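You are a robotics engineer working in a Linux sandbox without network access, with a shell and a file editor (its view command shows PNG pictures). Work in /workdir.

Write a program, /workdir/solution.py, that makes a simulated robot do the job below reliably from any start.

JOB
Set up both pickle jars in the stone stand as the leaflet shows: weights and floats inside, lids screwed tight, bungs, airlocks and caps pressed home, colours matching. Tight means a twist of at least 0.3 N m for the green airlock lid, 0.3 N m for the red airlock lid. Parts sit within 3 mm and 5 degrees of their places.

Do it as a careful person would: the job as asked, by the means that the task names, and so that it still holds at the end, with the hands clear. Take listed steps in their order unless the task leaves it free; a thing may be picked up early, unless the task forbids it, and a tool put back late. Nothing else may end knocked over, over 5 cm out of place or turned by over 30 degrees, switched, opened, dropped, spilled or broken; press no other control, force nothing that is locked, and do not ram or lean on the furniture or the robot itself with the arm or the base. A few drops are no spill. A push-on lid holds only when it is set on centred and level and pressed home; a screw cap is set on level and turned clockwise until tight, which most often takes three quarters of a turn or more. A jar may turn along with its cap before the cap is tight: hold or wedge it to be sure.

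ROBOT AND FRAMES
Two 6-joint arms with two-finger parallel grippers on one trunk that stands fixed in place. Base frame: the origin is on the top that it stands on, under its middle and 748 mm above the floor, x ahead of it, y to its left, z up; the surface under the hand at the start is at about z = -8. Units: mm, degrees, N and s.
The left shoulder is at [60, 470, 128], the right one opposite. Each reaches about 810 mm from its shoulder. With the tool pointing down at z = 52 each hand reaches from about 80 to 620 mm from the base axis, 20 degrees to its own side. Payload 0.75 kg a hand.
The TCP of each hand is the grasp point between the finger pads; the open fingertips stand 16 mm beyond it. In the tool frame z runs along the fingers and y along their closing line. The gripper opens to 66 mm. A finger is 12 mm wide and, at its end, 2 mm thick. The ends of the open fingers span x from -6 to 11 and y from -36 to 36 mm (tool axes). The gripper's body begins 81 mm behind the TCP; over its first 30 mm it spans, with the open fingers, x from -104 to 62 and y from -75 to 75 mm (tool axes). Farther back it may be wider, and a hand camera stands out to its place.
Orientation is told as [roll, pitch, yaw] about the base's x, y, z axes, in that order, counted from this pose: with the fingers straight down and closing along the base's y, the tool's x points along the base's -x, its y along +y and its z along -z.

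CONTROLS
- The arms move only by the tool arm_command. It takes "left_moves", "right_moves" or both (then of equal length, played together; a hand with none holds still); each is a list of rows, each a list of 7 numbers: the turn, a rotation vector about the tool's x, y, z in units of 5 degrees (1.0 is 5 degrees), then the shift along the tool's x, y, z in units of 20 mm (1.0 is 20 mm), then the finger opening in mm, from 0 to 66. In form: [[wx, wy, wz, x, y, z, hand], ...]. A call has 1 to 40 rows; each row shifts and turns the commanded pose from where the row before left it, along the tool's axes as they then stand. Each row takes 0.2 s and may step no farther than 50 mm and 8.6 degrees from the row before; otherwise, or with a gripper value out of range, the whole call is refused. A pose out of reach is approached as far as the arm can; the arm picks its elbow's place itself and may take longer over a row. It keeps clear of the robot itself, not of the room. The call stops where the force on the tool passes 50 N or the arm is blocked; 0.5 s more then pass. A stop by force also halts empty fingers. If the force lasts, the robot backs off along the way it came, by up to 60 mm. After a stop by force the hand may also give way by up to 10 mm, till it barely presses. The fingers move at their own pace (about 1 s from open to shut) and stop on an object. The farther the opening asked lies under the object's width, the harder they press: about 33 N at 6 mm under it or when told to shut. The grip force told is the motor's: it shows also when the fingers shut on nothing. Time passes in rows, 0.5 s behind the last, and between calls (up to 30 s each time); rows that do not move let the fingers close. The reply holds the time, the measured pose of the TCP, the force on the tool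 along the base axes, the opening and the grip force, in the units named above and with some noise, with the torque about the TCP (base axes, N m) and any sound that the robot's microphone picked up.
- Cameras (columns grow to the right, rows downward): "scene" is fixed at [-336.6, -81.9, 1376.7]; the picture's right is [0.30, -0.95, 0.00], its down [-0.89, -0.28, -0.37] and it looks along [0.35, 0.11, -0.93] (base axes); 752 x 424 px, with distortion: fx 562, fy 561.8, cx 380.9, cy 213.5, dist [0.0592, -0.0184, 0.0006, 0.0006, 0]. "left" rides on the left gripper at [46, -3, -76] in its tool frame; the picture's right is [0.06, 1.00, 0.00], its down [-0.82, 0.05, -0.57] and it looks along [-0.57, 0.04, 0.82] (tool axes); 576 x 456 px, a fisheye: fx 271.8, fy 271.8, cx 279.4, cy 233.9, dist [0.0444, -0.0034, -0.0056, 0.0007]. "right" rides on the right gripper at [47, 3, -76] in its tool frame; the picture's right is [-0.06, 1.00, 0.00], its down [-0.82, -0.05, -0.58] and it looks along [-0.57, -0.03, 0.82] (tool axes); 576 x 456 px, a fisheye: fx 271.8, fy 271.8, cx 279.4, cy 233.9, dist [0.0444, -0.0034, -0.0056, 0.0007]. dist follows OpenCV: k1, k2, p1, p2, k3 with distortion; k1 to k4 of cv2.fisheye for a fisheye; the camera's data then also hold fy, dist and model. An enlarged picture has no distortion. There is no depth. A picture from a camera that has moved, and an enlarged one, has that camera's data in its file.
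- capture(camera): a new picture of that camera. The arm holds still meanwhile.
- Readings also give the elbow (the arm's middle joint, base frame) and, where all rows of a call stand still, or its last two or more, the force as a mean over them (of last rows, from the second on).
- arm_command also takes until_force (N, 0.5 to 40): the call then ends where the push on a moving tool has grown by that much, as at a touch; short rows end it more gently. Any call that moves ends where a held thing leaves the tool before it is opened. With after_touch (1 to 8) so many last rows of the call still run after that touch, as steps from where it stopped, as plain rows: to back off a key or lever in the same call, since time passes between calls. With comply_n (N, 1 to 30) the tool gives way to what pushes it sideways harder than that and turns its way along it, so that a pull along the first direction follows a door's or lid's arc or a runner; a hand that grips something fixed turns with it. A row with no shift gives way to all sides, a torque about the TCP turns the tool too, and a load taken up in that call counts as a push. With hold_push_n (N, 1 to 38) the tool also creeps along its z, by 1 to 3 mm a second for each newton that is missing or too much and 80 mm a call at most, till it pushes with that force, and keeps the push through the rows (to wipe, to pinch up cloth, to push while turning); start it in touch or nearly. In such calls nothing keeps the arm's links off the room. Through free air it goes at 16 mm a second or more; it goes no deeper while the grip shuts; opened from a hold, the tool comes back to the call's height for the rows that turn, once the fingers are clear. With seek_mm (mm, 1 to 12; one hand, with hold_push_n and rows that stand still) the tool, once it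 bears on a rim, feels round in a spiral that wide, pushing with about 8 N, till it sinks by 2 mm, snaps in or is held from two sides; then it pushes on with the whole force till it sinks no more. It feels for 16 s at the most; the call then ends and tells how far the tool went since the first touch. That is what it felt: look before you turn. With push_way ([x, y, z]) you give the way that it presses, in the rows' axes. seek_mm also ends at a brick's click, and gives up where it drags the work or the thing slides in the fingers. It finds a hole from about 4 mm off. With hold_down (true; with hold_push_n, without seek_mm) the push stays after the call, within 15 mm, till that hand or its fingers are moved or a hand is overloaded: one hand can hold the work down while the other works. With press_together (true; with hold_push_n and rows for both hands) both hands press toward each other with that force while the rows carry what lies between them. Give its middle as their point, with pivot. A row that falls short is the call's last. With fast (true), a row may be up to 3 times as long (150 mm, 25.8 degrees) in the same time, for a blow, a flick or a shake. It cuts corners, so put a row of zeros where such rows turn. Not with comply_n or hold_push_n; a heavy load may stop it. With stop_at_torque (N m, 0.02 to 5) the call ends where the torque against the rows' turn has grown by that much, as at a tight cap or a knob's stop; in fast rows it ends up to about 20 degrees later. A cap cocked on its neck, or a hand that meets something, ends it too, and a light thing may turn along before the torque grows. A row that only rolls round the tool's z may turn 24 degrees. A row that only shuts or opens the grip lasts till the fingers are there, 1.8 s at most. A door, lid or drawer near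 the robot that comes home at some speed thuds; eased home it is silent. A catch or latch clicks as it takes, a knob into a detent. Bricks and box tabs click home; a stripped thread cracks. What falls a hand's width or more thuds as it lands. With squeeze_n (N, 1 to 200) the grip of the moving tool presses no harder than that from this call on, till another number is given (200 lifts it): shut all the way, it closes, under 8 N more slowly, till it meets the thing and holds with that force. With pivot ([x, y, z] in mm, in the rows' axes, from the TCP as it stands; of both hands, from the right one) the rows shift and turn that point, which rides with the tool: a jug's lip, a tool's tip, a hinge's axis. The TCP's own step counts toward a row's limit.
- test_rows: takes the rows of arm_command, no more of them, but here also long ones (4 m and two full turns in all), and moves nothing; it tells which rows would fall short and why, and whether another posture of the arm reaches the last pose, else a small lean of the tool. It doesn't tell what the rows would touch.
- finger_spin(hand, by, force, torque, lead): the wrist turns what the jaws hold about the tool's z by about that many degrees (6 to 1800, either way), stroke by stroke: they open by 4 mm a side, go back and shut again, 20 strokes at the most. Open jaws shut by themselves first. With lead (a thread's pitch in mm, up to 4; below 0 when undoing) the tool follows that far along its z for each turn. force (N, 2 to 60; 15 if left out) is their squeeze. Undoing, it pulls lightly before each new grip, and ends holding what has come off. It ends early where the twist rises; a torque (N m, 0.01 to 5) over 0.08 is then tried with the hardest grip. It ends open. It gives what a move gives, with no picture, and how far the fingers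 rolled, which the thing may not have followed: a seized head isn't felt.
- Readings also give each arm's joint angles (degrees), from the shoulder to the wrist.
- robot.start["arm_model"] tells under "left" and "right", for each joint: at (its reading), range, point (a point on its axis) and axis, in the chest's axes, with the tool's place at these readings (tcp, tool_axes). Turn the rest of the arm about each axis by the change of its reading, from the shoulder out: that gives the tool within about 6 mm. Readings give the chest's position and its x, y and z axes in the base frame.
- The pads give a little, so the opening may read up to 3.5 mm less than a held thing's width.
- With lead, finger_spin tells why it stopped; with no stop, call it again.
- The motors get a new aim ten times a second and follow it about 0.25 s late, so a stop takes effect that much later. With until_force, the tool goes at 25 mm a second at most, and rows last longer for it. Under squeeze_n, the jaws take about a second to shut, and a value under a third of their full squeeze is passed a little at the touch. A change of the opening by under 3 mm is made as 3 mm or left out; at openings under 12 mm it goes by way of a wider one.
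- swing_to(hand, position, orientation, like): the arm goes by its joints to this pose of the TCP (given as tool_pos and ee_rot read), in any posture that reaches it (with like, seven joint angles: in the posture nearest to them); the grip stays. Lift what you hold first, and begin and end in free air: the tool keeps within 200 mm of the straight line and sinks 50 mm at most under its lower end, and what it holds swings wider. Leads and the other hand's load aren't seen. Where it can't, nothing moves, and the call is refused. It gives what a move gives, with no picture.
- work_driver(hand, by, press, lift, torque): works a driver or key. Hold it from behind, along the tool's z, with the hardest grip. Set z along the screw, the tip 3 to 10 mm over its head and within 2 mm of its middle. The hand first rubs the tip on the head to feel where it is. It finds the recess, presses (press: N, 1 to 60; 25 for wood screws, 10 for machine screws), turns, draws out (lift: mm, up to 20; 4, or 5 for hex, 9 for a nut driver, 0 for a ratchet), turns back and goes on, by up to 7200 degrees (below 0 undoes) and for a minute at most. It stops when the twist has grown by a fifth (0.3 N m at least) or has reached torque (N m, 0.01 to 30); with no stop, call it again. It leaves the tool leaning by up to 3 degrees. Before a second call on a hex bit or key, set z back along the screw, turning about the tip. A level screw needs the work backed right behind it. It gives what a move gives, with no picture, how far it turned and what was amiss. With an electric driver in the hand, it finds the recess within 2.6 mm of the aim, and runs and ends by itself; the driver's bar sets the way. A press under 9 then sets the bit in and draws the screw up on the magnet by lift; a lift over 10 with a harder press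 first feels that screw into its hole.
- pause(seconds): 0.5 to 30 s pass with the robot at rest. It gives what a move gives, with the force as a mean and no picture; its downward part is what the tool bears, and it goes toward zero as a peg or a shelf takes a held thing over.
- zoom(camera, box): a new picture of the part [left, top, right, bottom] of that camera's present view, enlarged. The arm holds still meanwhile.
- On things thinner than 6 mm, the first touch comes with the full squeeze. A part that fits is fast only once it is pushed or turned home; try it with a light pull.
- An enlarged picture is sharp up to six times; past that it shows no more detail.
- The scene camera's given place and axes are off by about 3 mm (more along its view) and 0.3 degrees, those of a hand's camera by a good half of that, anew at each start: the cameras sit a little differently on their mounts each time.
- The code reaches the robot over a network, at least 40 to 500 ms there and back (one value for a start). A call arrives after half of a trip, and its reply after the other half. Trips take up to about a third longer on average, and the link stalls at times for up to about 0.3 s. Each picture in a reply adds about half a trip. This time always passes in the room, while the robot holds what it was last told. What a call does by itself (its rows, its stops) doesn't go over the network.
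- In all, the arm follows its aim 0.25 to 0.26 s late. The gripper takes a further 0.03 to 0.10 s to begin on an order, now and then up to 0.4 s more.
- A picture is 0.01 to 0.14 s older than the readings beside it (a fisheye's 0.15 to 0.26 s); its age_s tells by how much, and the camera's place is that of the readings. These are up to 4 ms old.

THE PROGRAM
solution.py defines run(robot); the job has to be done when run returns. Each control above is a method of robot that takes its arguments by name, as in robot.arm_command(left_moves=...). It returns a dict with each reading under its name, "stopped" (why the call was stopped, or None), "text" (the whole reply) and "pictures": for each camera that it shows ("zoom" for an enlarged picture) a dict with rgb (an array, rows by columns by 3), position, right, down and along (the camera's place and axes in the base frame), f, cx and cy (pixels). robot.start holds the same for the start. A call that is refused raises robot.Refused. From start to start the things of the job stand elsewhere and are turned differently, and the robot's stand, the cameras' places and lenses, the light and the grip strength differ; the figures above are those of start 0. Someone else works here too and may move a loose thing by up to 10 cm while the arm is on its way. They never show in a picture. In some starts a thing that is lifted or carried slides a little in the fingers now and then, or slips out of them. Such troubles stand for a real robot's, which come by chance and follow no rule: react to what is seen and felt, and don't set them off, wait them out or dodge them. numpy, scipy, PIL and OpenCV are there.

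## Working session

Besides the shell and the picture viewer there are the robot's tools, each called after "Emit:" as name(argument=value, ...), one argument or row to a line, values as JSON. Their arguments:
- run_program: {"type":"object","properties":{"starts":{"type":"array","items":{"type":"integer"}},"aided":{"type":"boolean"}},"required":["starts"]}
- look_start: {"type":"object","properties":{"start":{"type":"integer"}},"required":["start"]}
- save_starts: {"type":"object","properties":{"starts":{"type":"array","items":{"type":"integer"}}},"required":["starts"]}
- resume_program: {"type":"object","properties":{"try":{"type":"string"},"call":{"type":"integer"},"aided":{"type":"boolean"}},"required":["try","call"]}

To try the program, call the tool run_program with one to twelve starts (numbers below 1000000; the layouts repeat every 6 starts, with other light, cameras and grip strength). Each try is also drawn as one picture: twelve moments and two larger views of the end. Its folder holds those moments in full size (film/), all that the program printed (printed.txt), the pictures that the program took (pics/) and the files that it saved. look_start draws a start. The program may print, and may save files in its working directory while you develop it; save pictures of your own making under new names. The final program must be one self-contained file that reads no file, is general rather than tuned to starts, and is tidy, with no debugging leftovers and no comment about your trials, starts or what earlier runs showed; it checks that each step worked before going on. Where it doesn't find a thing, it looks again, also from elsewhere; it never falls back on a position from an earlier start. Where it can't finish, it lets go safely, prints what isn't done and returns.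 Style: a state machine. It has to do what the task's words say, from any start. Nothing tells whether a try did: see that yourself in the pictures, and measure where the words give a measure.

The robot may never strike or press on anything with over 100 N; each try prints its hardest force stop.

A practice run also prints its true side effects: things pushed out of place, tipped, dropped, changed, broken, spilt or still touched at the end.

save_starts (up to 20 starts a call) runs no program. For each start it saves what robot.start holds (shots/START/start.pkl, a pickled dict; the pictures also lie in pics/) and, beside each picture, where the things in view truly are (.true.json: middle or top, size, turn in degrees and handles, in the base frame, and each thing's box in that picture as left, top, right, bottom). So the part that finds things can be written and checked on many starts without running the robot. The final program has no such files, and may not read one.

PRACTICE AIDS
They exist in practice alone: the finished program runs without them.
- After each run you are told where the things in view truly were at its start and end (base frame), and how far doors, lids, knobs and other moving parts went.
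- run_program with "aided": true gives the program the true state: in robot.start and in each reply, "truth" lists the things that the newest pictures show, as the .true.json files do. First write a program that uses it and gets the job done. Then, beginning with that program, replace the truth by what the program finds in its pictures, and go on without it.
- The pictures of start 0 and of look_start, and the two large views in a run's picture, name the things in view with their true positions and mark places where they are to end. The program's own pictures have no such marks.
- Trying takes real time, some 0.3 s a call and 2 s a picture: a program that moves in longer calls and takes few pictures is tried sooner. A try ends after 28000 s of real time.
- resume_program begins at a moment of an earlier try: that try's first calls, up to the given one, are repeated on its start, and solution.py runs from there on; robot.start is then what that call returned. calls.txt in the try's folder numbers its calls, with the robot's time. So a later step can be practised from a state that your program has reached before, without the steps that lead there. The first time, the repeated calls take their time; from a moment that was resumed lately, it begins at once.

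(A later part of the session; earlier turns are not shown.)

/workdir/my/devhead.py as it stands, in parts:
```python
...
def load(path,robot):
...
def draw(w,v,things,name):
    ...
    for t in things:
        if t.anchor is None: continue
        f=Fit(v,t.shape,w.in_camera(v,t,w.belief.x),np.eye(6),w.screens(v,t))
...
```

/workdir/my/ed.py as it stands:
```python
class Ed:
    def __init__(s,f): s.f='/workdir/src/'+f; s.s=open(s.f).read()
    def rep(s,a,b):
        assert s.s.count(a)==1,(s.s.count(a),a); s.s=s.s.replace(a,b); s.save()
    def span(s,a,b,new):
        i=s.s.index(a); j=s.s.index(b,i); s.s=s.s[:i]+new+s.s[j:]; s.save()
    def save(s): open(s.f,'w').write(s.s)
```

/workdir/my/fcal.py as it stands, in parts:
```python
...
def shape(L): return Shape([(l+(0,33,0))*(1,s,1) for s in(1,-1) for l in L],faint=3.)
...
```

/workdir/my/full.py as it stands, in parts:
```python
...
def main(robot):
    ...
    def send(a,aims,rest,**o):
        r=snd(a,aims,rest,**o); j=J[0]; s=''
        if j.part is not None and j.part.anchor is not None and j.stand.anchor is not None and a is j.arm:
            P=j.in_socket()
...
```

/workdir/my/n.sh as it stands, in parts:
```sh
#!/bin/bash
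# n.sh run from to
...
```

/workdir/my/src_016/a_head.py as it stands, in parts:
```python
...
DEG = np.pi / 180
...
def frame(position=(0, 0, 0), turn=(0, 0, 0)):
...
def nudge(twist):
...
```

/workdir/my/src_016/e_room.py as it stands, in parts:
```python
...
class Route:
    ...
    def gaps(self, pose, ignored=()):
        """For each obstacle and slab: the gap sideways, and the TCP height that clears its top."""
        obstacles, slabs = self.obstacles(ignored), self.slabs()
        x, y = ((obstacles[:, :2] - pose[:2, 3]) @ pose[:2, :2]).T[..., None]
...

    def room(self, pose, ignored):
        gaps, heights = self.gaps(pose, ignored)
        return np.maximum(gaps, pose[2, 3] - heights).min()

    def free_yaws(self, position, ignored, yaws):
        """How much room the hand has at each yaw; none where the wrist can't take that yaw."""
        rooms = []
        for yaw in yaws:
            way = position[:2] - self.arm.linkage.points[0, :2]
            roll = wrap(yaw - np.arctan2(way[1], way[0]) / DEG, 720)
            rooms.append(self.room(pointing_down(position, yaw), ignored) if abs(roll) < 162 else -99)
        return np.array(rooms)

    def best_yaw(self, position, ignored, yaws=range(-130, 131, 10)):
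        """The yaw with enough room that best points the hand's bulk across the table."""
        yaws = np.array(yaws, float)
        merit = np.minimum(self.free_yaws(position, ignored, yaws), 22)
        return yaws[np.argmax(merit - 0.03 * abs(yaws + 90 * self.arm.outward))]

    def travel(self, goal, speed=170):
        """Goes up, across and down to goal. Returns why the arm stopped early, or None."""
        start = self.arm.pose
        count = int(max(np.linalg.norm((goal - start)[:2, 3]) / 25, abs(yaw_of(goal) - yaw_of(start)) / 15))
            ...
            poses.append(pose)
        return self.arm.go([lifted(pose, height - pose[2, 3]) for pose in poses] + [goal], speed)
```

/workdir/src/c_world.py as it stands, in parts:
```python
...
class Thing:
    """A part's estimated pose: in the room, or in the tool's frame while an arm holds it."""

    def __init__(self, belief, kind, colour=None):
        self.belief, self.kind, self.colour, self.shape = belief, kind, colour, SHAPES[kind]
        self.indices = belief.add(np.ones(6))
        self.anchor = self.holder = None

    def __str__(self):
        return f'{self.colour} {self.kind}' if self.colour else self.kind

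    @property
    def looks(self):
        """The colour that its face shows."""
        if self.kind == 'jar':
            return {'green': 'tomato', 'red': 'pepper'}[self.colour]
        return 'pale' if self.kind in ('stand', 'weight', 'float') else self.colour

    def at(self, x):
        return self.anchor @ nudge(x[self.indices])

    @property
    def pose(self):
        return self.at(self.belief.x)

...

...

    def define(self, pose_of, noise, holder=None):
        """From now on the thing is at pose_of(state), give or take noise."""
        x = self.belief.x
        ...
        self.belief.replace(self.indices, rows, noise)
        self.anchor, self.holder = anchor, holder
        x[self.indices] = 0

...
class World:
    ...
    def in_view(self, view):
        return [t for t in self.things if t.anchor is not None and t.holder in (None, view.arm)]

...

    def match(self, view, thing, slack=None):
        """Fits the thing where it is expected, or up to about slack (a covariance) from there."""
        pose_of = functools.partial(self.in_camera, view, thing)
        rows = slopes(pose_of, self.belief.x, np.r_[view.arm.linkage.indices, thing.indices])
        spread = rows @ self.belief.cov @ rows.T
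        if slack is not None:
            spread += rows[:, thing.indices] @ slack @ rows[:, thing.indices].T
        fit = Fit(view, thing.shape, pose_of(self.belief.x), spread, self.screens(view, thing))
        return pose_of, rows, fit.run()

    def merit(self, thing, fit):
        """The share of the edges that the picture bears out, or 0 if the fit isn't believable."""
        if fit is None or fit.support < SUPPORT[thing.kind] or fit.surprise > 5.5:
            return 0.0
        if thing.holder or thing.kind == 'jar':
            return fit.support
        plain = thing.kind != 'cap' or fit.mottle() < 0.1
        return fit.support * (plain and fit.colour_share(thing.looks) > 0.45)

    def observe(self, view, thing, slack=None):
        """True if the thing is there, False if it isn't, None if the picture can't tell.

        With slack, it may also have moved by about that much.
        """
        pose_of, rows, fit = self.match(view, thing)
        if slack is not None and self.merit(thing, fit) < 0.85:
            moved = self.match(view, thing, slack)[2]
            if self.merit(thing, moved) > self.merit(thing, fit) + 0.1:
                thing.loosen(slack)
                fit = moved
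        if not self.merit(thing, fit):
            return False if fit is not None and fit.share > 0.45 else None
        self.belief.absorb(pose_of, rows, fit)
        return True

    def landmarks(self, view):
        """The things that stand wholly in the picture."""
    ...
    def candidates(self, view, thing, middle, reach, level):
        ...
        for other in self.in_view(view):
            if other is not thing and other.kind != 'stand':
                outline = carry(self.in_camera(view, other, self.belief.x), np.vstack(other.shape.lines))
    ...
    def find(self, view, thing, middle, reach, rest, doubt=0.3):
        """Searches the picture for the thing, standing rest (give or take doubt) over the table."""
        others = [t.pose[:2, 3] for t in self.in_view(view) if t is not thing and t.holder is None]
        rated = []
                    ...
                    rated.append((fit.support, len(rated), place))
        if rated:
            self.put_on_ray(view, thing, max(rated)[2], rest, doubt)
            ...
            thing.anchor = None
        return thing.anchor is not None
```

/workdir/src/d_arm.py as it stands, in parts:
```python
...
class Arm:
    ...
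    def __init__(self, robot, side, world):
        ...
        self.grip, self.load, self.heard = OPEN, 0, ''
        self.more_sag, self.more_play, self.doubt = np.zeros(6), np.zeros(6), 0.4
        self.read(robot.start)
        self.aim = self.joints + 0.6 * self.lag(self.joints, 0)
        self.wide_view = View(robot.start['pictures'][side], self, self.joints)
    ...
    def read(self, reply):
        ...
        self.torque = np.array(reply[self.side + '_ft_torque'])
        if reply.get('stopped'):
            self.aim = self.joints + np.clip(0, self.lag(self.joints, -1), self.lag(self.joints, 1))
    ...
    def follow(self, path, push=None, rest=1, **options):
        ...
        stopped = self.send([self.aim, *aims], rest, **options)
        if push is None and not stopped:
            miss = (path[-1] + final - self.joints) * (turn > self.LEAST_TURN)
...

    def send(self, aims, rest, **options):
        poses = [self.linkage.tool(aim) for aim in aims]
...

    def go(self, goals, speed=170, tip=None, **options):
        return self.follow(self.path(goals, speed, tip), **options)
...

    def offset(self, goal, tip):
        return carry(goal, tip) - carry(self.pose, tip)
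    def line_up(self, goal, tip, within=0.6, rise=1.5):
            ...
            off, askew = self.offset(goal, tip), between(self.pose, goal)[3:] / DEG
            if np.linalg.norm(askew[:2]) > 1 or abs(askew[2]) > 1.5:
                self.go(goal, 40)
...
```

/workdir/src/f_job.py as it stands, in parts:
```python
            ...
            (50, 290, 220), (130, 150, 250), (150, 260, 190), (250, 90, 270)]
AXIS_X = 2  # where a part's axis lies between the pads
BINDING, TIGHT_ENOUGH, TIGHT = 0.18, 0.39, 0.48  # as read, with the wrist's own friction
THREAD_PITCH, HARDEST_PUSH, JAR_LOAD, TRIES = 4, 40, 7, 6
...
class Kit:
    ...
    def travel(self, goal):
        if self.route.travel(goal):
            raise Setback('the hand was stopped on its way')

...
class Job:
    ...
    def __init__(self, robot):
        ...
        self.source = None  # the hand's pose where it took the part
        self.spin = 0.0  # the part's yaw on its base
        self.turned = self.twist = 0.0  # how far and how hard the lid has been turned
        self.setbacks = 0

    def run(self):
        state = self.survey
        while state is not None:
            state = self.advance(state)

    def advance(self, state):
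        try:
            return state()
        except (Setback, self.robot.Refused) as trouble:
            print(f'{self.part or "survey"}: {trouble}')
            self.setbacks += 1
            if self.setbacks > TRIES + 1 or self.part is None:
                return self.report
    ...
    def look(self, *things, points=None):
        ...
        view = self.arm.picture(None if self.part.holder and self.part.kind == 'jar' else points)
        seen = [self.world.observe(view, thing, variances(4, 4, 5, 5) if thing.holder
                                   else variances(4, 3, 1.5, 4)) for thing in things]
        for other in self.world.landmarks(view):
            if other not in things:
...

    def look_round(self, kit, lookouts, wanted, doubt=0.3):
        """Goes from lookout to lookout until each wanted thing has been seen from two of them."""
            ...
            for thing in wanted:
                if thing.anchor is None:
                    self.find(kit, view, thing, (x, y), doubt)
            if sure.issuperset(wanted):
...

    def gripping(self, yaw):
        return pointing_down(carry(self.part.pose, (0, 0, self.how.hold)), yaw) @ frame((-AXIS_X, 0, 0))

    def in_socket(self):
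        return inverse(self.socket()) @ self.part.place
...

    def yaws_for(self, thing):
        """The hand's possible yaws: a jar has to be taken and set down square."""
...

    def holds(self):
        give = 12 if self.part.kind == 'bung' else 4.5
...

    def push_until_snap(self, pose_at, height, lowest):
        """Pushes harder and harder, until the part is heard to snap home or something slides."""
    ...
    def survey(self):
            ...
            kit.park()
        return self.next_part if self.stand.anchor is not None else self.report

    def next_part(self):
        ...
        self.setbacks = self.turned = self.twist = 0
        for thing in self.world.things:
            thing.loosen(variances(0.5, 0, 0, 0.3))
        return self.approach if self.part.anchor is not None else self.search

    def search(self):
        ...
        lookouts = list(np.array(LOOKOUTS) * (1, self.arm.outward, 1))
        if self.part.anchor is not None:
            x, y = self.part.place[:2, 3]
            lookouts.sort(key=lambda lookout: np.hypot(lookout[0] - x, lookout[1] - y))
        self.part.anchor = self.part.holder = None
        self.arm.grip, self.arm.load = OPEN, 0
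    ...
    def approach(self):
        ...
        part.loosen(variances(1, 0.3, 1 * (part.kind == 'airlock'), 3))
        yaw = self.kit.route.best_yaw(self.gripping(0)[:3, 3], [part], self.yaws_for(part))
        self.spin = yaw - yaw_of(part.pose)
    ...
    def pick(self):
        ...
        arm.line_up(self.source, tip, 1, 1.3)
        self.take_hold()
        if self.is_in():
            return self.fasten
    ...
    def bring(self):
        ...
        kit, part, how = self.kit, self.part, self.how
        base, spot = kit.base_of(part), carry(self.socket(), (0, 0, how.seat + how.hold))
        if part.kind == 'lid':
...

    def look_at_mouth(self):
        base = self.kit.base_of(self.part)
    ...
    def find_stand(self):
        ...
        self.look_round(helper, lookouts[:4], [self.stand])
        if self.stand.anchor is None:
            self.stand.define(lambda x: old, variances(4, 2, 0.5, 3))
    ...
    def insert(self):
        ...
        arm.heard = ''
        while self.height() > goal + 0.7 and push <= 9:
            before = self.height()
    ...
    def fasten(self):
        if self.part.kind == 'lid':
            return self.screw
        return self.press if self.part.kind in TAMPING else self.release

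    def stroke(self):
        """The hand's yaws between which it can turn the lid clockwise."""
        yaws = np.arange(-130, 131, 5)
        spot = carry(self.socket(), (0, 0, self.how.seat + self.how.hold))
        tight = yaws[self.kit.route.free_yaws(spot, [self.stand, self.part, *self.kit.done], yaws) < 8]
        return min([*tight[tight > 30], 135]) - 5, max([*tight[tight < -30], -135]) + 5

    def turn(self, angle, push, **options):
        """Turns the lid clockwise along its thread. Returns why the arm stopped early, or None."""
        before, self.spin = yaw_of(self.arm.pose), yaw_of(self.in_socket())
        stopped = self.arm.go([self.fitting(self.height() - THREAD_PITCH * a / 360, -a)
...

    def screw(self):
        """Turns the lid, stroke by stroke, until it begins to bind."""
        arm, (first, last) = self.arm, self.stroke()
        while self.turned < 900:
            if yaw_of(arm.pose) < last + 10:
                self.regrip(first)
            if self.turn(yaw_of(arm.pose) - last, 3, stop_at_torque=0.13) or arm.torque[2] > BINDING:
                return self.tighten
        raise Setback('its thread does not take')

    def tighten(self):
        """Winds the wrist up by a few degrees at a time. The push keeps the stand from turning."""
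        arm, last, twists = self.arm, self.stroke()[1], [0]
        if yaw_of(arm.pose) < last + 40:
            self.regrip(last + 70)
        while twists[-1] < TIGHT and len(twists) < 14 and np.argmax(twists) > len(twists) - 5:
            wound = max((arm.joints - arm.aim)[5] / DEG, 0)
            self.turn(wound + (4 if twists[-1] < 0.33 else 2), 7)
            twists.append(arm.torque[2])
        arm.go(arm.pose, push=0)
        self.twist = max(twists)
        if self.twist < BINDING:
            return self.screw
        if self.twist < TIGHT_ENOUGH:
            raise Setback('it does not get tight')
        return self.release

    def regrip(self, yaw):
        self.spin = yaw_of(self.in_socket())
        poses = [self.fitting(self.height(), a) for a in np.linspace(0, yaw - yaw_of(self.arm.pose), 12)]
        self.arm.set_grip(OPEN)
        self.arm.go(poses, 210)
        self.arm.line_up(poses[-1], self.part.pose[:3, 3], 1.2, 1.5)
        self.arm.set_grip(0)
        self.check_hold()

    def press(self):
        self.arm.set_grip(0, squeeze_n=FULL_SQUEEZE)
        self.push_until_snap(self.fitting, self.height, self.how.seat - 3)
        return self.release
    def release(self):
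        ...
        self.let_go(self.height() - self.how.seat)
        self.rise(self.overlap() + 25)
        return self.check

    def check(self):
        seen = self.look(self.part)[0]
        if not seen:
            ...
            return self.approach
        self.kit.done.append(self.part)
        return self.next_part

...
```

```bash
cd /workdir && cp -r src my/src_017 && cat > /tmp/e1.py <<'E'
from ed import Ed
e=Ed('c_world.py')
e.rep('''    """A part's estimated pose: in the room, or in the tool's frame while an arm holds it."""
''','''    """A part's estimated pose: in the room, or in the tool's frame while an arm holds it.

    Once it is seated on a base, it moves with that base.
    """
''')
e.rep('''        self.anchor = self.holder = None

''','''        self.anchor = self.holder = self.base = None

''')
e.rep('''    def at(self, x):
        return self.anchor @ nudge(x[self.indices])
''','''    @property
    def stack(self):
        """The thing and all that it sits on, from the top down."""
        return [self, *self.base.stack] if self.base else [self]

    @property
    def known(self):
        return self.stack[-1].anchor is not None

    def at(self, x):
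        pose = self.anchor @ nudge(x[self.indices])
        return self.base.at(x) @ pose if self.base else pose
''')
e.rep('''    def define(self, pose_of, noise, holder=None):
        """From now on the thing is at pose_of(state), give or take noise."""''','''    def define(self, pose_of, noise, holder=None, base=None):
        """From now on the thing is at pose_of(state) from its holder or base, give or take noise."""''')
e.rep("self.anchor, self.holder = anchor, holder","self.anchor, self.holder, self.base = anchor, holder, base")
e.rep("if t.anchor is not None and t.holder in (None, view.arm)]","if t.known and t.holder in (None, view.arm)]")
e.span('''    def match(self''','''    def landmarks''','''    def match(self, view, thing, slack=None):
        """Fits the thing where it is expected, or with its stack moved by about slack (a covariance)."""
        pose_of, lowest = functools.partial(self.in_camera, view, thing), thing.stack[-1].indices
        rows = slopes(pose_of, self.belief.x,
                      np.concatenate([part.indices for part in (view.arm.linkage, *thing.stack)]))
        spread = rows @ self.belief.cov @ rows.T
        if slack is not None:
            spread += rows[:, lowest] @ slack @ rows[:, lowest].T
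        fit = Fit(view, thing.shape, pose_of(self.belief.x), spread, self.screens(view, thing))
        return pose_of, rows, fit.run()

    def merit(self, thing, fit):
        """The share of the edges that the picture bears out, or 0 if the fit isn't believable."""
        if fit is None or fit.support < SUPPORT[thing.kind] or fit.surprise > 5.5:
            return 0.0
        return fit.support * bool(thing.holder or thing.kind == 'jar' or fit.colour_share(thing.looks) > 0.45)

    def observe(self, view, thing, slack=None):
        """True if the thing is there, False if it isn't, None if the picture can't tell.

        With slack, it may also have moved by about that much.
        """
        pose_of, rows, fit = self.match(view, thing)
        if slack is not None and self.merit(thing, fit) < 0.85:
            moved = self.match(view, thing, slack)[2]
            if self.merit(thing, moved) > self.merit(thing, fit) + 0.1:
                thing.stack[-1].loosen(slack)
                fit = moved
        if not self.merit(thing, fit):
            return False if fit is not None and fit.share > 0.45 else None
        self.belief.absorb(pose_of, rows, fit)
        return True

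''')
e.rep("            if other is not thing and other.kind != 'stand':","            if thing not in other.stack and other.kind != 'stand':")
e.span('''        others = [t.pose[:2, 3] for t in self.in_view(view)''','''        if rated:''','''        others = [t.pose[:2, 3] for t in self.in_view(view) if thing not in t.stack and t.holder is None]
        bare, rated = all(t.base is not thing for t in self.things), []
        for place in self.candidates(view, thing, middle, reach, self.table(self.belief.x) + rest):
            if all(np.linalg.norm(place[:2] - other) > 22 for other in others):
                self.put_on_ray(view, thing, place, rest, doubt)
                fit = self.match(view, thing)[2]
                if (self.merit(thing, fit) and fit.colour_share(thing.looks) > 0.45
                        and fit.support * fit.share > (SUPPORT[thing.kind] if bare else 0.3)
                        and (thing.kind != 'cap' or fit.mottle() < 0.1)):
                    rated.append((fit.support, len(rated), place))
''')
e.rep("        return thing.anchor is not None\n","        return thing.known\n")

e=Ed('d_arm.py')
e.rep('''        self.more_sag, self.more_play, self.doubt = np.zeros(6), np.zeros(6), 0.4
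''','''        self.more_sag, self.more_play, self.doubt = np.zeros(6), np.zeros(6), 0.4
        self.adrift = True  # whether the aim is known only roughly
''')
e.span('''        if reply.get('stopped'):''','''    @property''','''        if reply.get('stopped') or self.fell_short(reply):
            self.aim = self.joints + np.clip(0, self.lag(self.joints, -1), self.lag(self.joints, 1))
            self.adrift = True

    def fell_short(self, reply):
        return 'out of reach' if f'{self.side} hand out of reach' in reply['text'] else None

    def restate_aim(self):
        """Rows are steps from the last aim, and a stop changes that aim. This sets it outright."""
        aim = self.linkage.tool(self.aim)
        angles = Rotation.from_matrix((aim @ DOWN)[:3, :3]).as_euler('xyz', degrees=True)
        self.read(self.robot.swing_to(hand=self.side, position=aim[:3, 3].tolist(), orientation=angles.tolist(),
                                      like=np.insert(self.aim / DEG, 2, 0).tolist()))
        self.adrift = False

''')
e.rep('''        if push is None and not stopped:''','''        if push is None and not self.adrift:''')
e.span('''    def send(self''','''    def go(self''','''    def rows(self, aims, rest=0):
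        poses = [self.linkage.tool(aim) for aim in aims]
        steps = [between(a, b) for a, b in zip(poses, poses[1:])] + [np.zeros(6)] * rest
        return np.array([[*step[3:] / DEG / 5, *step[:3] / 20, self.grip] for step in steps]).tolist()

    def send(self, aims, rest, **options):
        rows = self.rows(aims, rest)
        for first in range(0, len(rows), 40):
            reply = self.robot.arm_command(**{self.side + '_moves': rows[first:first + 40]}, **options)
            self.aim = aims[min(first + 40, len(aims) - 1)]
            self.heard += str(reply.get('heard') or '')
            for arm in self.world.arms:
                arm.read(reply)
            if reply['stopped'] or self.fell_short(reply):
                return reply['stopped'] or self.fell_short(reply)
        return None

    def reaches(self, goals):
        path = self.path(goals, 500)
        rows = self.rows([self.aim, *(path + self.lag(path, 0))[1:]])
        return f'{self.side} hand would fall short' not in self.robot.test_rows(**{self.side + '_moves': rows})

''')
e.rep('''    def offset(self''','''    def roll(self, angle):
        """Turns only the last joint's aim, so that a twist that has built up is kept."""
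        self.send([self.aim, self.aim + (0, 0, 0, 0, 0, angle * DEG)], 2)

    def offset(self''')
e.rep("if np.linalg.norm(askew[:2]) > 1 or abs(askew[2]) > 1.5:","if np.linalg.norm(askew[:2]) > 1 or abs(askew[2]) > 1.5 or abs(off[2]) > max(rise, 3.5):")

e=Ed('e_room.py')
e.rep("if t.anchor is not None and t.holder","if t.known and t.holder")
e.span('''        obstacles, slabs = self''','''    def room''','''        obstacles, (back, front, half, height), slope = self.obstacles(ignored), self.slabs().T, pose[2, 0]
        x, y = ((obstacles[:, :2] - pose[:2, 3]) @ pose[:2, :2]).T[..., None]
        x = x + slope * height
        gaps = np.hypot(x - np.clip(x, back, front), y - np.clip(y, -half, half)) - obstacles[:, 2:3]
        return gaps, obstacles[:, 3:] - height - np.minimum(slope * back, slope * front)

''')
e.span('''    def room''','''        start = self.arm.pose''','''    def room(self, pose, ignored):
        """How much room the hand has at this pose; none where the wrist can't roll that far."""
        gaps, heights = self.gaps(pose, ignored)
        way = pose[:2, 3] - self.arm.linkage.points[0, :2]
        roll = yaw_of(pose) - np.arctan2(way[1], way[0]) / DEG
        return np.maximum(gaps, pose[2, 3] - heights).min() if abs(roll) < 162 else -99

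    def best(self, poses, ignored):
        """Of the poses in reach, the one with enough room that is most upright and best points the
        hand's bulk across the table. None if there is none."""
        rooms = np.array([self.room(pose, ignored) for pose in poses])
        costs = [0.03 * abs(yaw_of(pose) + 90 * self.arm.outward) + 0.1 * tilt_of(pose) for pose in poses]
        ranking = [k for k in np.argsort(costs - np.minimum(rooms, 22)) if rooms[k] > min(rooms.max() - 3, 3)]
        for margin, k in itertools.product((6, 0), ranking[:30]):
            toward_shoulder = unit(self.arm.linkage.points[0, :2] - poses[k][:2, 3])
            if self.arm.reaches(self.way_to(frame(margin * np.r_[toward_shoulder, -0.5]) @ poses[k])):
                return poses[k]
        return None

    def way_to(self, goal):
        """Poses that lead up, across and down to goal."""
''')
e.rep("        return self.arm.go([lifted(pose, height - pose[2, 3]) for pose in poses] + [goal], speed)","        return [lifted(pose, height - pose[2, 3]) for pose in poses] + [goal]")
E
PYTHONPATH=my python3 /tmp/e1.py; python3 -c "
import pickle
L=pickle.load(open('runs/017_start2/log.pkl','rb'))
for i,(n,k,r) in enumerate(L):
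    if 'reach' in r.get('text',''): print(i,n,[l for l in r['text'].split('\n') if 'reach' in l]); break
print('text' in L[0][2])
"; sed -n '/^def main/,$p' my/e10.py | head -30
```

```text
485 arm_command ["left hand out of reach, approached as far as the arm can: row 3 (row 3: the arm would meet the robot's body; short by 12.0 mm and 0.0 degrees)"]
True
def main(robot):
    w=World(); a=Arm(robot,'left',w); b=Arm(robot,'right',w)
    b.go(pointing_down((250,-400,280),0)); a.go(pointing_down((170,280,250),-90))
    def rows(poses,op):
        P=[a.linkage.tool(a.aim)]+poses
        return np.array([[*(s:=between(p,q))[3:]/DEG/5,*s[:3]/20,op] for p,q in zip(P,P[1:])]).tolist()
    for op,x,z,leans in ((66,60,12,(0,8,15,25,40)),(48,60,12,(0,8,15,25,40)),(48,60,25,(0,15)),(48,110,12,(0,15)),(20,60,12,(0,15))):
      if op!=a.grip: a.set_grip(op)
      for lean in leans:
        o=[]
        for t in (-120,-100,-90,-80,-60,60):
            lo,hi=60,188
            while hi-lo>2:
                r=(lo+hi)/2
                g=frame((x,470-r,z),(lean*DEG,0,0))@pointing_down((0,0,0),t)
                bad='left hand would fall short' in robot.test_rows(left_moves=rows([lifted(g,200),g],op))
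                lo,hi=(r,hi) if bad else (lo,r)
            o.append(int(hi))
        print(op,x,z,lean,o)
```

```bash
cd /workdir && my/n.sh 017_start1 186 240 125 | grep -v "^2[0-3][0-9] r . \[" | head -70; grep -h "look.*stand:" runs/017_start*/notes.txt | awk '{print $3,$4}' | tr '\n' ' '
```

```text
186 r 4 [193.3 -197.9 61.8] yaw 10 F [-0 -0 -7] T 0.00 op 56.4 [187 -198 54 -87 0] 
== call 186 bring red lid t 336.0
187 r 31 [162.2 -36.1 186.8] yaw 130 F [-2 -9 -1] T -0.02 op 56.4 [158 -38 179 33 1] 
 look 188 jar:T 0.36/0.55 s3.4 lid:T 0.77/0.96 s1.0
189 r 3 sock [-5.6 2 143.8] tilt 0.1 yaw 126 F [2 12 2] T 0.00 op 56.4 [168 -58 159 29 2] 
 look 190 jar:T 0.65/0.35 s3.5 lid:T 0.75/0.97 s0.4
== call 190 insert red lid t 345.4
191 r 3 sock [-3.5 0.5 133.7] tilt 1.9 yaw 126 F [-2 -6 0] T -0.04 op 56.4 [169 -58 149 29 3] 
192 r 3 sock [-3.1 2.3 135.3] tilt 0.3 yaw 127 F [2 13 1] T 0.00 op 56.4 [169 -56 151 29 1] 
193 r 2 sock [-3.1 0 136] tilt 0.3 yaw 126 F [2 12 2] T -0.04 op 56.4 [169 -59 151 29 1] 
194 r 2 sock [-3.1 1.6 135.4] tilt 0.1 yaw 127 F [-2 -10 -2] T 0.00 op 56.4 [169 -57 151 29 1] 
195 r 2 sock [-4.3 1.4 135.4] tilt 0.1 yaw 127 F [3 12 1] T 0.00 op 56.4 [168 -57 151 29 1] 
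196 r 2 sock [-4.5 0.7 135.6] tilt 0.1 yaw 127 F [3 12 2] T -0.02 op 56.4 [168 -58 151 29 1] 
197 r 2 sock [-3.5 2.2 137.4] tilt 0.3 yaw 127 F [1 2 -4] T -0.02 op 56.4 [169 -57 153 29 2] 
198 r 2 sock [-2 1.3 133.4] tilt 0.3 yaw 126 F [1 3 12] T -0.02 op 56.4 [170 -57 149 29 2] 
199 r 2 sock [-2 1.4 128.6] tilt 0.3 yaw 126 F [-0 3 10] T 0.02 op 56.4 [170 -57 144 28 4] 
200 r 2 sock [-3.3 2.2 128] tilt 0.5 yaw 126 F [3 7 19] T -0.03 op 56.4 [169 -57 144 29 1] 
201 r 2 sock [-3.3 2.1 128] tilt 0.5 yaw 126 F [1 2 19] T -0.09 op 56.4 [169 -57 144 29 1] 
202 r 2 sock [-3 1.8 127.9] tilt 0.6 yaw 126 F [1 2 18] T -0.05 op 56.4 [169 -57 144 29 1] 
203 r 2 sock [-3.1 1.7 127.9] tilt 0.5 yaw 126 F [2 1 20] T -0.07 op 56.4 [169 -57 144 29 1] 
 look 204 jar:T 0.77/0.36 s3.3 lid:T 0.68/0.97 s2.4
## SETBACK 204
== call 204 recover red lid t 362.5
205 r 3 sock [-2.8 1 147.7] tilt 0.4 yaw 127 F [1 -1 -5] T -0.05 op 56.4 [169 -57 163 29 1] 
== call 205 bring red lid t 364.7
 look 207 jar:T 0.59/0.59 s3.7 lid:T 0.74/0.96 s1.5
208 r 3 sock [1.4 6.4 146.4] tilt 0.5 yaw 131 F [2 8 0] T 0.00 op 56.4 [172 -56 162 33 1] 
 look 209 jar:T 0.49/0.36 s3.1 lid:T 0.72/0.97 s1.8
== call 209 insert red lid t 368.4
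210 r 4 sock [1.8 4.1 134.8] tilt 1.3 yaw 131 F [0 -0 3] T -0.04 op 56.4 [173 -56 151 33 3] 
211 r 2 sock [1.8 5.6 137] tilt 0.0 yaw 130 F [3 12 3] T 0.00 op 56.4 [173 -55 153 33 2] 
212 r 1 sock [1.5 4.2 137.4] tilt 0.0 yaw 130 F [3 11 2] T 0.01 op 56.4 [173 -57 153 33 2] 
213 r 2 sock [1.2 3.3 132.2] tilt 0.2 yaw 130 F [1 5 16] T 0.00 op 56.4 [172 -57 148 33 2] 
214 r 2 sock [0.9 3.6 132] tilt 0.1 yaw 130 F [1 4 21] T 0.06 op 56.4 [172 -57 148 33 2] 
215 r 2 sock [1.1 3.6 127.2] tilt 0.3 yaw 130 F [1 4 14] T 0.01 op 56.4 [172 -57 144 33 1] 
216 r 2 sock [1.3 4 127] tilt 0.5 yaw 130 F [1 4 19] T 0.01 op 56.4 [172 -57 144 33 1] 
217 r 2 sock [1.2 3.9 127.1] tilt 0.4 yaw 131 F [-0 -1 16] T -0.04 op 56.4 [172 -57 143 33 1] 
218 r 2 sock [1.3 3.8 127.1] tilt 0.4 yaw 131 F [2 4 22] T -0.08 op 56.4 [172 -57 143 33 1] 
 look 219 jar:T 0.72/0.37 s6.5 lid:T 0.76/0.97 s2.3
## SETBACK 219
== call 219 recover red lid t 380.5
220 r 2 sock [1.1 0.2 148.1] tilt 0.7 yaw 131 F [1 2 -4] T 0.01 op 56.4 [173 -58 158 33 1] 
== call 220 bring red lid t 382.6
 look 222 jar:T 0.42/0.56 s4.2 lid:T 0.76/0.96 s2.0
223 r 3 sock [-1.8 0.2 144.7] tilt 0.1 yaw 131 F [3 12 2] T -0.01 op 56.4 [170 -60 161 34 0] 
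 look 224 jar:T 0.80/0.36 s2.4 lid:T 0.76/0.97 s1.8
== call 224 insert red lid t 386.3
225 r 4 sock [-0.1 0.5 135.8] tilt 1.4 yaw 131 F [-3 -10 -2] T -0.01 op 56.4 [171 -59 153 34 1] 
226 r 2 sock [-1.1 0.5 135.8] tilt 0.1 yaw 131 F [3 12 2] T 0.02 op 56.4 [170 -59 153 34 1] 
227 r 2 sock [-0.9 0.3 127.8] tilt 0.4 yaw 131 F [-1 -2 1] T 0.01 op 56.4 [170 -59 145 34 1] 
228 r 2 sock [-1.4 0.4 126.1] tilt 0.1 yaw 131 F [2 7 16] T -0.03 op 56.4 [170 -59 143 34 0] 
229 r 2 sock [-1.4 0.4 126.1] tilt 0.1 yaw 131 F [1 5 16] T -0.02 op 56.4 [170 -59 143 33 0] 
230 r 2 sock [-1.5 0.3 126.1] tilt 0.1 yaw 131 F [2 6 21] T 0.02 op 56.4 [170 -59 143 33 0] 
231 r 2 sock [-1.6 0.4 126.1] tilt 0.2 yaw 131 F [1 4 20] T 0.01 op 56.4 [170 -59 143 33 0] 
232 r 2 sock [-1.7 0.3 126.2] tilt 0.2 yaw 131 F [2 7 22] T -0.01 op 56.4 [169 -59 143 33 0] 
 look 233 jar:T 0.73/0.37 s3.2 lid:T 0.73/0.97 s0.9
== call 233 fasten red lid t 397.4
== call 233 screw red lid t 397.4
235 r 40 sock [-1 0 124.1] tilt 0.3 yaw -85 F [1 4 3] T 0.02 op 56.4 [170 -60 141 178 0] 
236 r 0 sock [-0.9 -0.1 124.1] tilt 0.2 yaw -85 F [-0 -2 0] T -0.01 op 65.9 [170 -59 141 178 0] 
237 r 38 sock [-1.1 0.1 124] tilt 0.1 yaw 130 F [2 12 3] T -0.04 op 65.9 [170 -59 141 178 0] 
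238 r 0 sock [-1.5 0.3 124] tilt 0.1 yaw 130 F [4 11 2] T -0.03 op 56.6 [170 -59 141 178 0] 
240 r 40 sock [-1.1 -0.8 121.6] tilt 0.1 yaw -85 F [4 7 6] T 0.03 op 56.6 [170 -59 139 -35 0] 
stand:T 1.00/0.30 stand:N jar:T stand:T 0.93/0.32 stand:T 1.00/0.31 stand:T 0.96/0.20 stand:T 0.86/0.23 stand:T 1.00/0.31 stand:N jar:T stand:T 0.92/0.37 stand:T 1.00/0.29 stand:T 1.00/0.20 stand:T 0.89/0.23 stand:T 0.99/0.30 stand:N jar:T stand:T 0.93/0.38 stand:T 0.94/0.30 stand:N jar:T stand:T 0.83/0.22 stand:T 1.00/0.29 stand:N jar:T stand:T 0.95/0.43 stand:T 1.00/0.30 stand:N jar:T stand:T 0.83/0.23 stand:T 1.00/0.30 stand:N jar:T stand:T 0.98/0.38 stand:T 0.99/0.30 stand:T 0.96/0.21 stand:T 0.85/0.23 stand:T 0.98/0.31 stand:N jar:T stand:T 0.95/0.38 stand:T 1.00/0.30 stand:N jar:T stand:T 0.92/0.22 
```

```bash
cd /workdir && cat > /tmp/e2.py <<'E'
from ed import Ed
e=Ed('c_world.py')
e.rep('''        """Fits the thing where it is expected, or with its stack moved by about slack (a covariance)."""
        pose_of, lowest = functools.partial(self.in_camera, view, thing), thing.stack[-1].indices
''','''        """Fits the thing where it is expected, or up to about slack (a covariance) from there."""
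        pose_of = functools.partial(self.in_camera, view, thing)
''')
e.rep("spread += rows[:, lowest] @ slack @ rows[:, lowest].T","spread += rows[:, thing.indices] @ slack @ rows[:, thing.indices].T")
e.rep("thing.stack[-1].loosen(slack)","thing.loosen(slack)")

e=Ed('d_arm.py')
e.rep("if push is None and not self.adrift:","if push is None and not stopped:")
e.rep("            self.adrift = True\n","            self.adrift, self.doubt = True, 0.4\n")
e.rep("        self.adrift = False\n","        self.adrift, self.doubt = False, 0.4\n")

e=Ed('f_job.py')
e.rep("BINDING, TIGHT_ENOUGH, TIGHT = 0.18, 0.39, 0.48","BINDING, SEALING, TIGHT_ENOUGH, TIGHT = 0.16, 0.3, 0.4, 0.55")
e.rep('''        if self.route.travel(goal):
''','''        if self.arm.adrift:
            self.arm.restate_aim()
        if self.arm.go(self.route.way_to(goal)):
''')
e.rep('''        self.spin = 0.0  # the part's yaw on its base
''','''        self.grasp = 0.0, 0.0  # the hand's yaw on the part, and its lean
        self.spin = 0.0  # the part's yaw on its base
''')
e.span('''        seen = [self.world.observe(view, thing, variances(4, 4, 5, 5)''','''        for other in self.world.landmarks''','''        seen = [self.world.observe(view, thing, self.slack(thing)) for thing in things]
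''')
e.rep('''    def look_round(self''','''    def slack(self, thing):
        """How far the thing may have moved by itself since it was seen last."""
        if thing is self.stand:
            return variances(4, 0, 0, 4)
        if thing.holder:
            return variances(4, 4, 5, 5)
        return None if thing.base else variances(4, 3, 1.5, 4)

    def look_round(self''')
e.rep("                if thing.anchor is None:\n                    self.find","                if not thing.known:\n                    self.find")
e.span('''    def gripping''','''    def in_socket''','''    def gripping(self, turn, lean):
        """The hand's pose that grips the part, turned from its yaw and leaning about the closing line."""
        pads = carry(self.part.pose, (0, 0, self.how.hold - PADS[2]))
        return (pointing_down(pads, yaw_of(self.part.pose) + turn)
                @ frame(turn=(0, lean * DEG, 0)) @ frame(-PADS))

''')
e.rep("AXIS_X = 2  # where a part's axis lies between the pads","PADS = np.array([2, 0, 12])  # where a part's axis passes between the pads")
e.span('''    def yaws_for''','''    def holds''','''    def turns(self):
        """The yaws at which the part can be taken and set down: a jar is square."""
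        return range(0, 360, 90 if self.part.kind == 'jar' else 10)

''')
e.rep('''    def push_until_snap''','''    def seat(self, height):
        """From now on the part sits on its base's axis, and moves with the base."""
        base = self.kit.base_of(self.part)
        pose = inverse(base.pose) @ self.socket() @ frame((0, 0, height))
        play = variances(1, 0.3, 0.3, 1.5) if self.part.kind == 'jar' else variances(0.3, 0.4, 0.4, 0)
        self.part.define(lambda x: pose, play, base=base)

    def push_until_snap''')
e.rep("return self.next_part if self.stand.anchor is not None else self.report","return self.next_part if self.stand.known else self.report")
e.rep('''        for thing in self.world.things:
            thing.loosen(variances(0.5, 0, 0, 0.3))
        return self.approach if self.part.anchor is not None else self.search''','''        for thing in self.world.things:
            if thing.base in (None, self.stand):
                thing.loosen(variances(0.5, 0, 0, 0.3))
        return self.approach if self.part.known else self.search''')
e.rep("        if self.part.anchor is not None:\n            x, y","        if self.part.known:\n            x, y")
e.rep("self.part.anchor = self.part.holder = None","self.part.anchor = self.part.holder = self.part.base = None")
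e.span('''        yaw = self.kit.route.best_yaw(self.gripping(0)''','''        self.take_hold()
        if self.is_in''','''        grasps = itertools.product(self.turns(), [0] if part.kind == 'jar' else (0, -8, 8, -15, 15))
        self.grasp = self.choose({grasp: self.gripping(*grasp) for grasp in grasps},
                                 [part, self.stand, *self.kit.done] if self.is_in() else [part])
        self.kit.travel(lifted(self.gripping(*self.grasp), self.overlap() + 50))
        for gap in (10, None):
            if not self.look(part)[0]:
                raise Setback('it is not where it was')
            if gap:
                arm.go(lifted(self.gripping(*self.grasp), self.overlap() + gap), 100)
        return self.pick

    def choose(self, poses, ignored):
        choice = self.kit.route.best(list(poses.values()), ignored)
        if choice is None:
            raise Setback('the hand cannot get there')
        return list(poses)[choice]

    def pick(self):
        arm = self.arm
        self.source = self.gripping(*self.grasp)
        arm.line_up(lifted(self.source, self.overlap() + 8), PADS, 1.3, 5)
        if arm.go(lifted(self.source, 3), 50) or arm.offset(self.source, PADS)[2] < -9:
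            raise Setback('the fingers met something')
        arm.line_up(self.source, PADS, 1, 1.3)
''')
e.span('''        base, spot = kit.base_of(part)''','''    def look_at_mouth''','''        self.spin = 0
        if part.kind == 'lid':
            self.spin = self.stroke()[0] - yaw_of(self.fitting(0))
        else:
            self.spin = self.choose({turn: self.fitting(how.seat, turn) for turn in self.turns()},
                                    [self.stand, *kit.done])
        kit.travel(self.fitting(how.mouth + 30) @ frame((-max(25, 1.5 * part.shape.radius * (part.kind != 'jar')), 0, 0)))
        self.check_hold()
        if part.kind != 'jar':
            self.look(self.stand)
        from_aside = self.look_at_mouth()[0]
        self.arm.go(self.fitting(how.mouth + 13), 70)
        from_above = self.look_at_mouth()[0]
        return self.insert if from_above or (from_above is None and from_aside) else self.find_stand

''')
e.rep("        if self.stand.anchor is None:","        if not self.stand.known:")
e.rep("and push <= 9:","and push <= (3 if self.is_in() else 9):")
e.rep('''        tight = yaws[self.kit.route.free_yaws(spot, [self.stand, self.part, *self.kit.done], yaws) < 8]
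''','''        ignored = [self.stand, self.part, *self.kit.done]
        tight = yaws[[self.kit.route.room(pointing_down(spot, yaw), ignored) < 8 for yaw in yaws]]
''')
e.span('''    def screw(self)''','''    def press''','''    def screw(self):
        """Turns the lid, stroke by stroke, down the part of its thread where it runs freely."""
        arm, (first, last) = self.arm, self.stroke()
        while (left := 360 * self.how.short / THREAD_PITCH - 50 - self.turned) > 5:
            if yaw_of(arm.pose) < last + 10 or tilt_of(arm.pose) > 4:
                self.regrip(min(first, last + left + 110))
            if self.turn(min(yaw_of(arm.pose) - last, left), 3, stop_at_torque=SEALING):
                break
        return self.tighten

    def tighten(self):
        """Turns on in ever smaller steps as the twist grows. The push keeps the stand from turning."""
        arm, (first, last), twists = self.arm, self.stroke(), [0]
        while twists[-1] < TIGHT and sum(np.array(twists) > SEALING) < 10 and self.turned < 900:
            if twists[-1] > BINDING and yaw_of(arm.pose) > last:
                before = yaw_of(arm.pose)
                arm.roll(-4 if twists[-1] < SEALING else -2)
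                self.turned += before - yaw_of(arm.pose)
            else:
                if yaw_of(arm.pose) < last + 40:
                    self.regrip(min(first, last + 120))
                self.turn(10 if max(twists) < SEALING else 3, 8)
            twists.append(arm.torque[2])
        arm.go(arm.pose, push=0)
        self.twist = np.mean(sorted(twists)[-2:])
        if self.twist < TIGHT_ENOUGH:
            raise Setback('it does not get tight')
        return self.release

    def regrip(self, yaw):
        arm, how = self.arm, self.how
        self.seat(how.seat + max(how.short - THREAD_PITCH * self.turned / 360, 0))
        poses = [self.gripping(a - yaw_of(self.part.pose), 0) for a in np.linspace(yaw_of(arm.pose), yaw, 12)]
        arm.set_grip(OPEN)
        arm.go(poses, 210)
        arm.line_up(poses[-1], PADS, 1.2, 1.5)
        self.take_hold()

''')
e.rep('''        self.rise(self.overlap() + 25)
        return self.check

    def check(self):
''','''        if self.part.kind == 'lid':
            self.slip_off()
        self.rise(self.overlap() + 25)
        return self.check

    def slip_off(self):
        """A fingertip can stay caught in the lid's ribs: frees it in ways that the jar withstands."""
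        pose = self.arm.pose @ frame(turn=(0, 0, 12 * DEG))
        self.arm.go(lifted(pose, -5), 40)
        self.arm.go(lifted(pose, 12), 12)

    def check(self):
        self.look(self.stand)
''')
e.rep('''        self.kit.done.append(self.part)
''','''        self.seat(self.how.seat)
        self.kit.done.append(self.part)
''')
e=Ed('e_room.py')
e.rep('''        """Of the poses in reach, the one with enough room that is most upright and best points the
        hand's bulk across the table. None if there is none."""''','''        """The number of the pose in reach, with enough room, that is most upright and best points
        the hand's bulk across the table. None if there is none."""''')
e.rep("                return poses[k]\n","                return k\n")
e.rep("ranking[:30]","ranking[:60]")
E
PYTHONPATH=my python3 /tmp/e2.py && sed -i 's/if t.anchor is None: continue/if not t.known: continue/' my/devhead.py && sed -i 's/j.part.anchor is not None and j.stand.anchor is not None/j.part.known and j.stand.known and j.kit.base_of(j.part).known/; s/s=f.sock {(j.socket()\[:3,:3\]@P\[:3,3\]).round(1)}/s=f\x27sock {np.r_[j.socket()[:2,:2]@P[:2,3],P[2,3]].round(1)}/' my/full.py && my/build.sh my/full.py && grep -n "sock " my/full.py | cut -c1-200
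```

```text
21:            if np.linalg.norm(P[:2,3])<12 and j.part.holder: s=f'sock {np.r_[j.socket()[:2,:2]@P[:2,3],P[2,3]].round(1)} tilt {tilt_of(P):.1f}'
```

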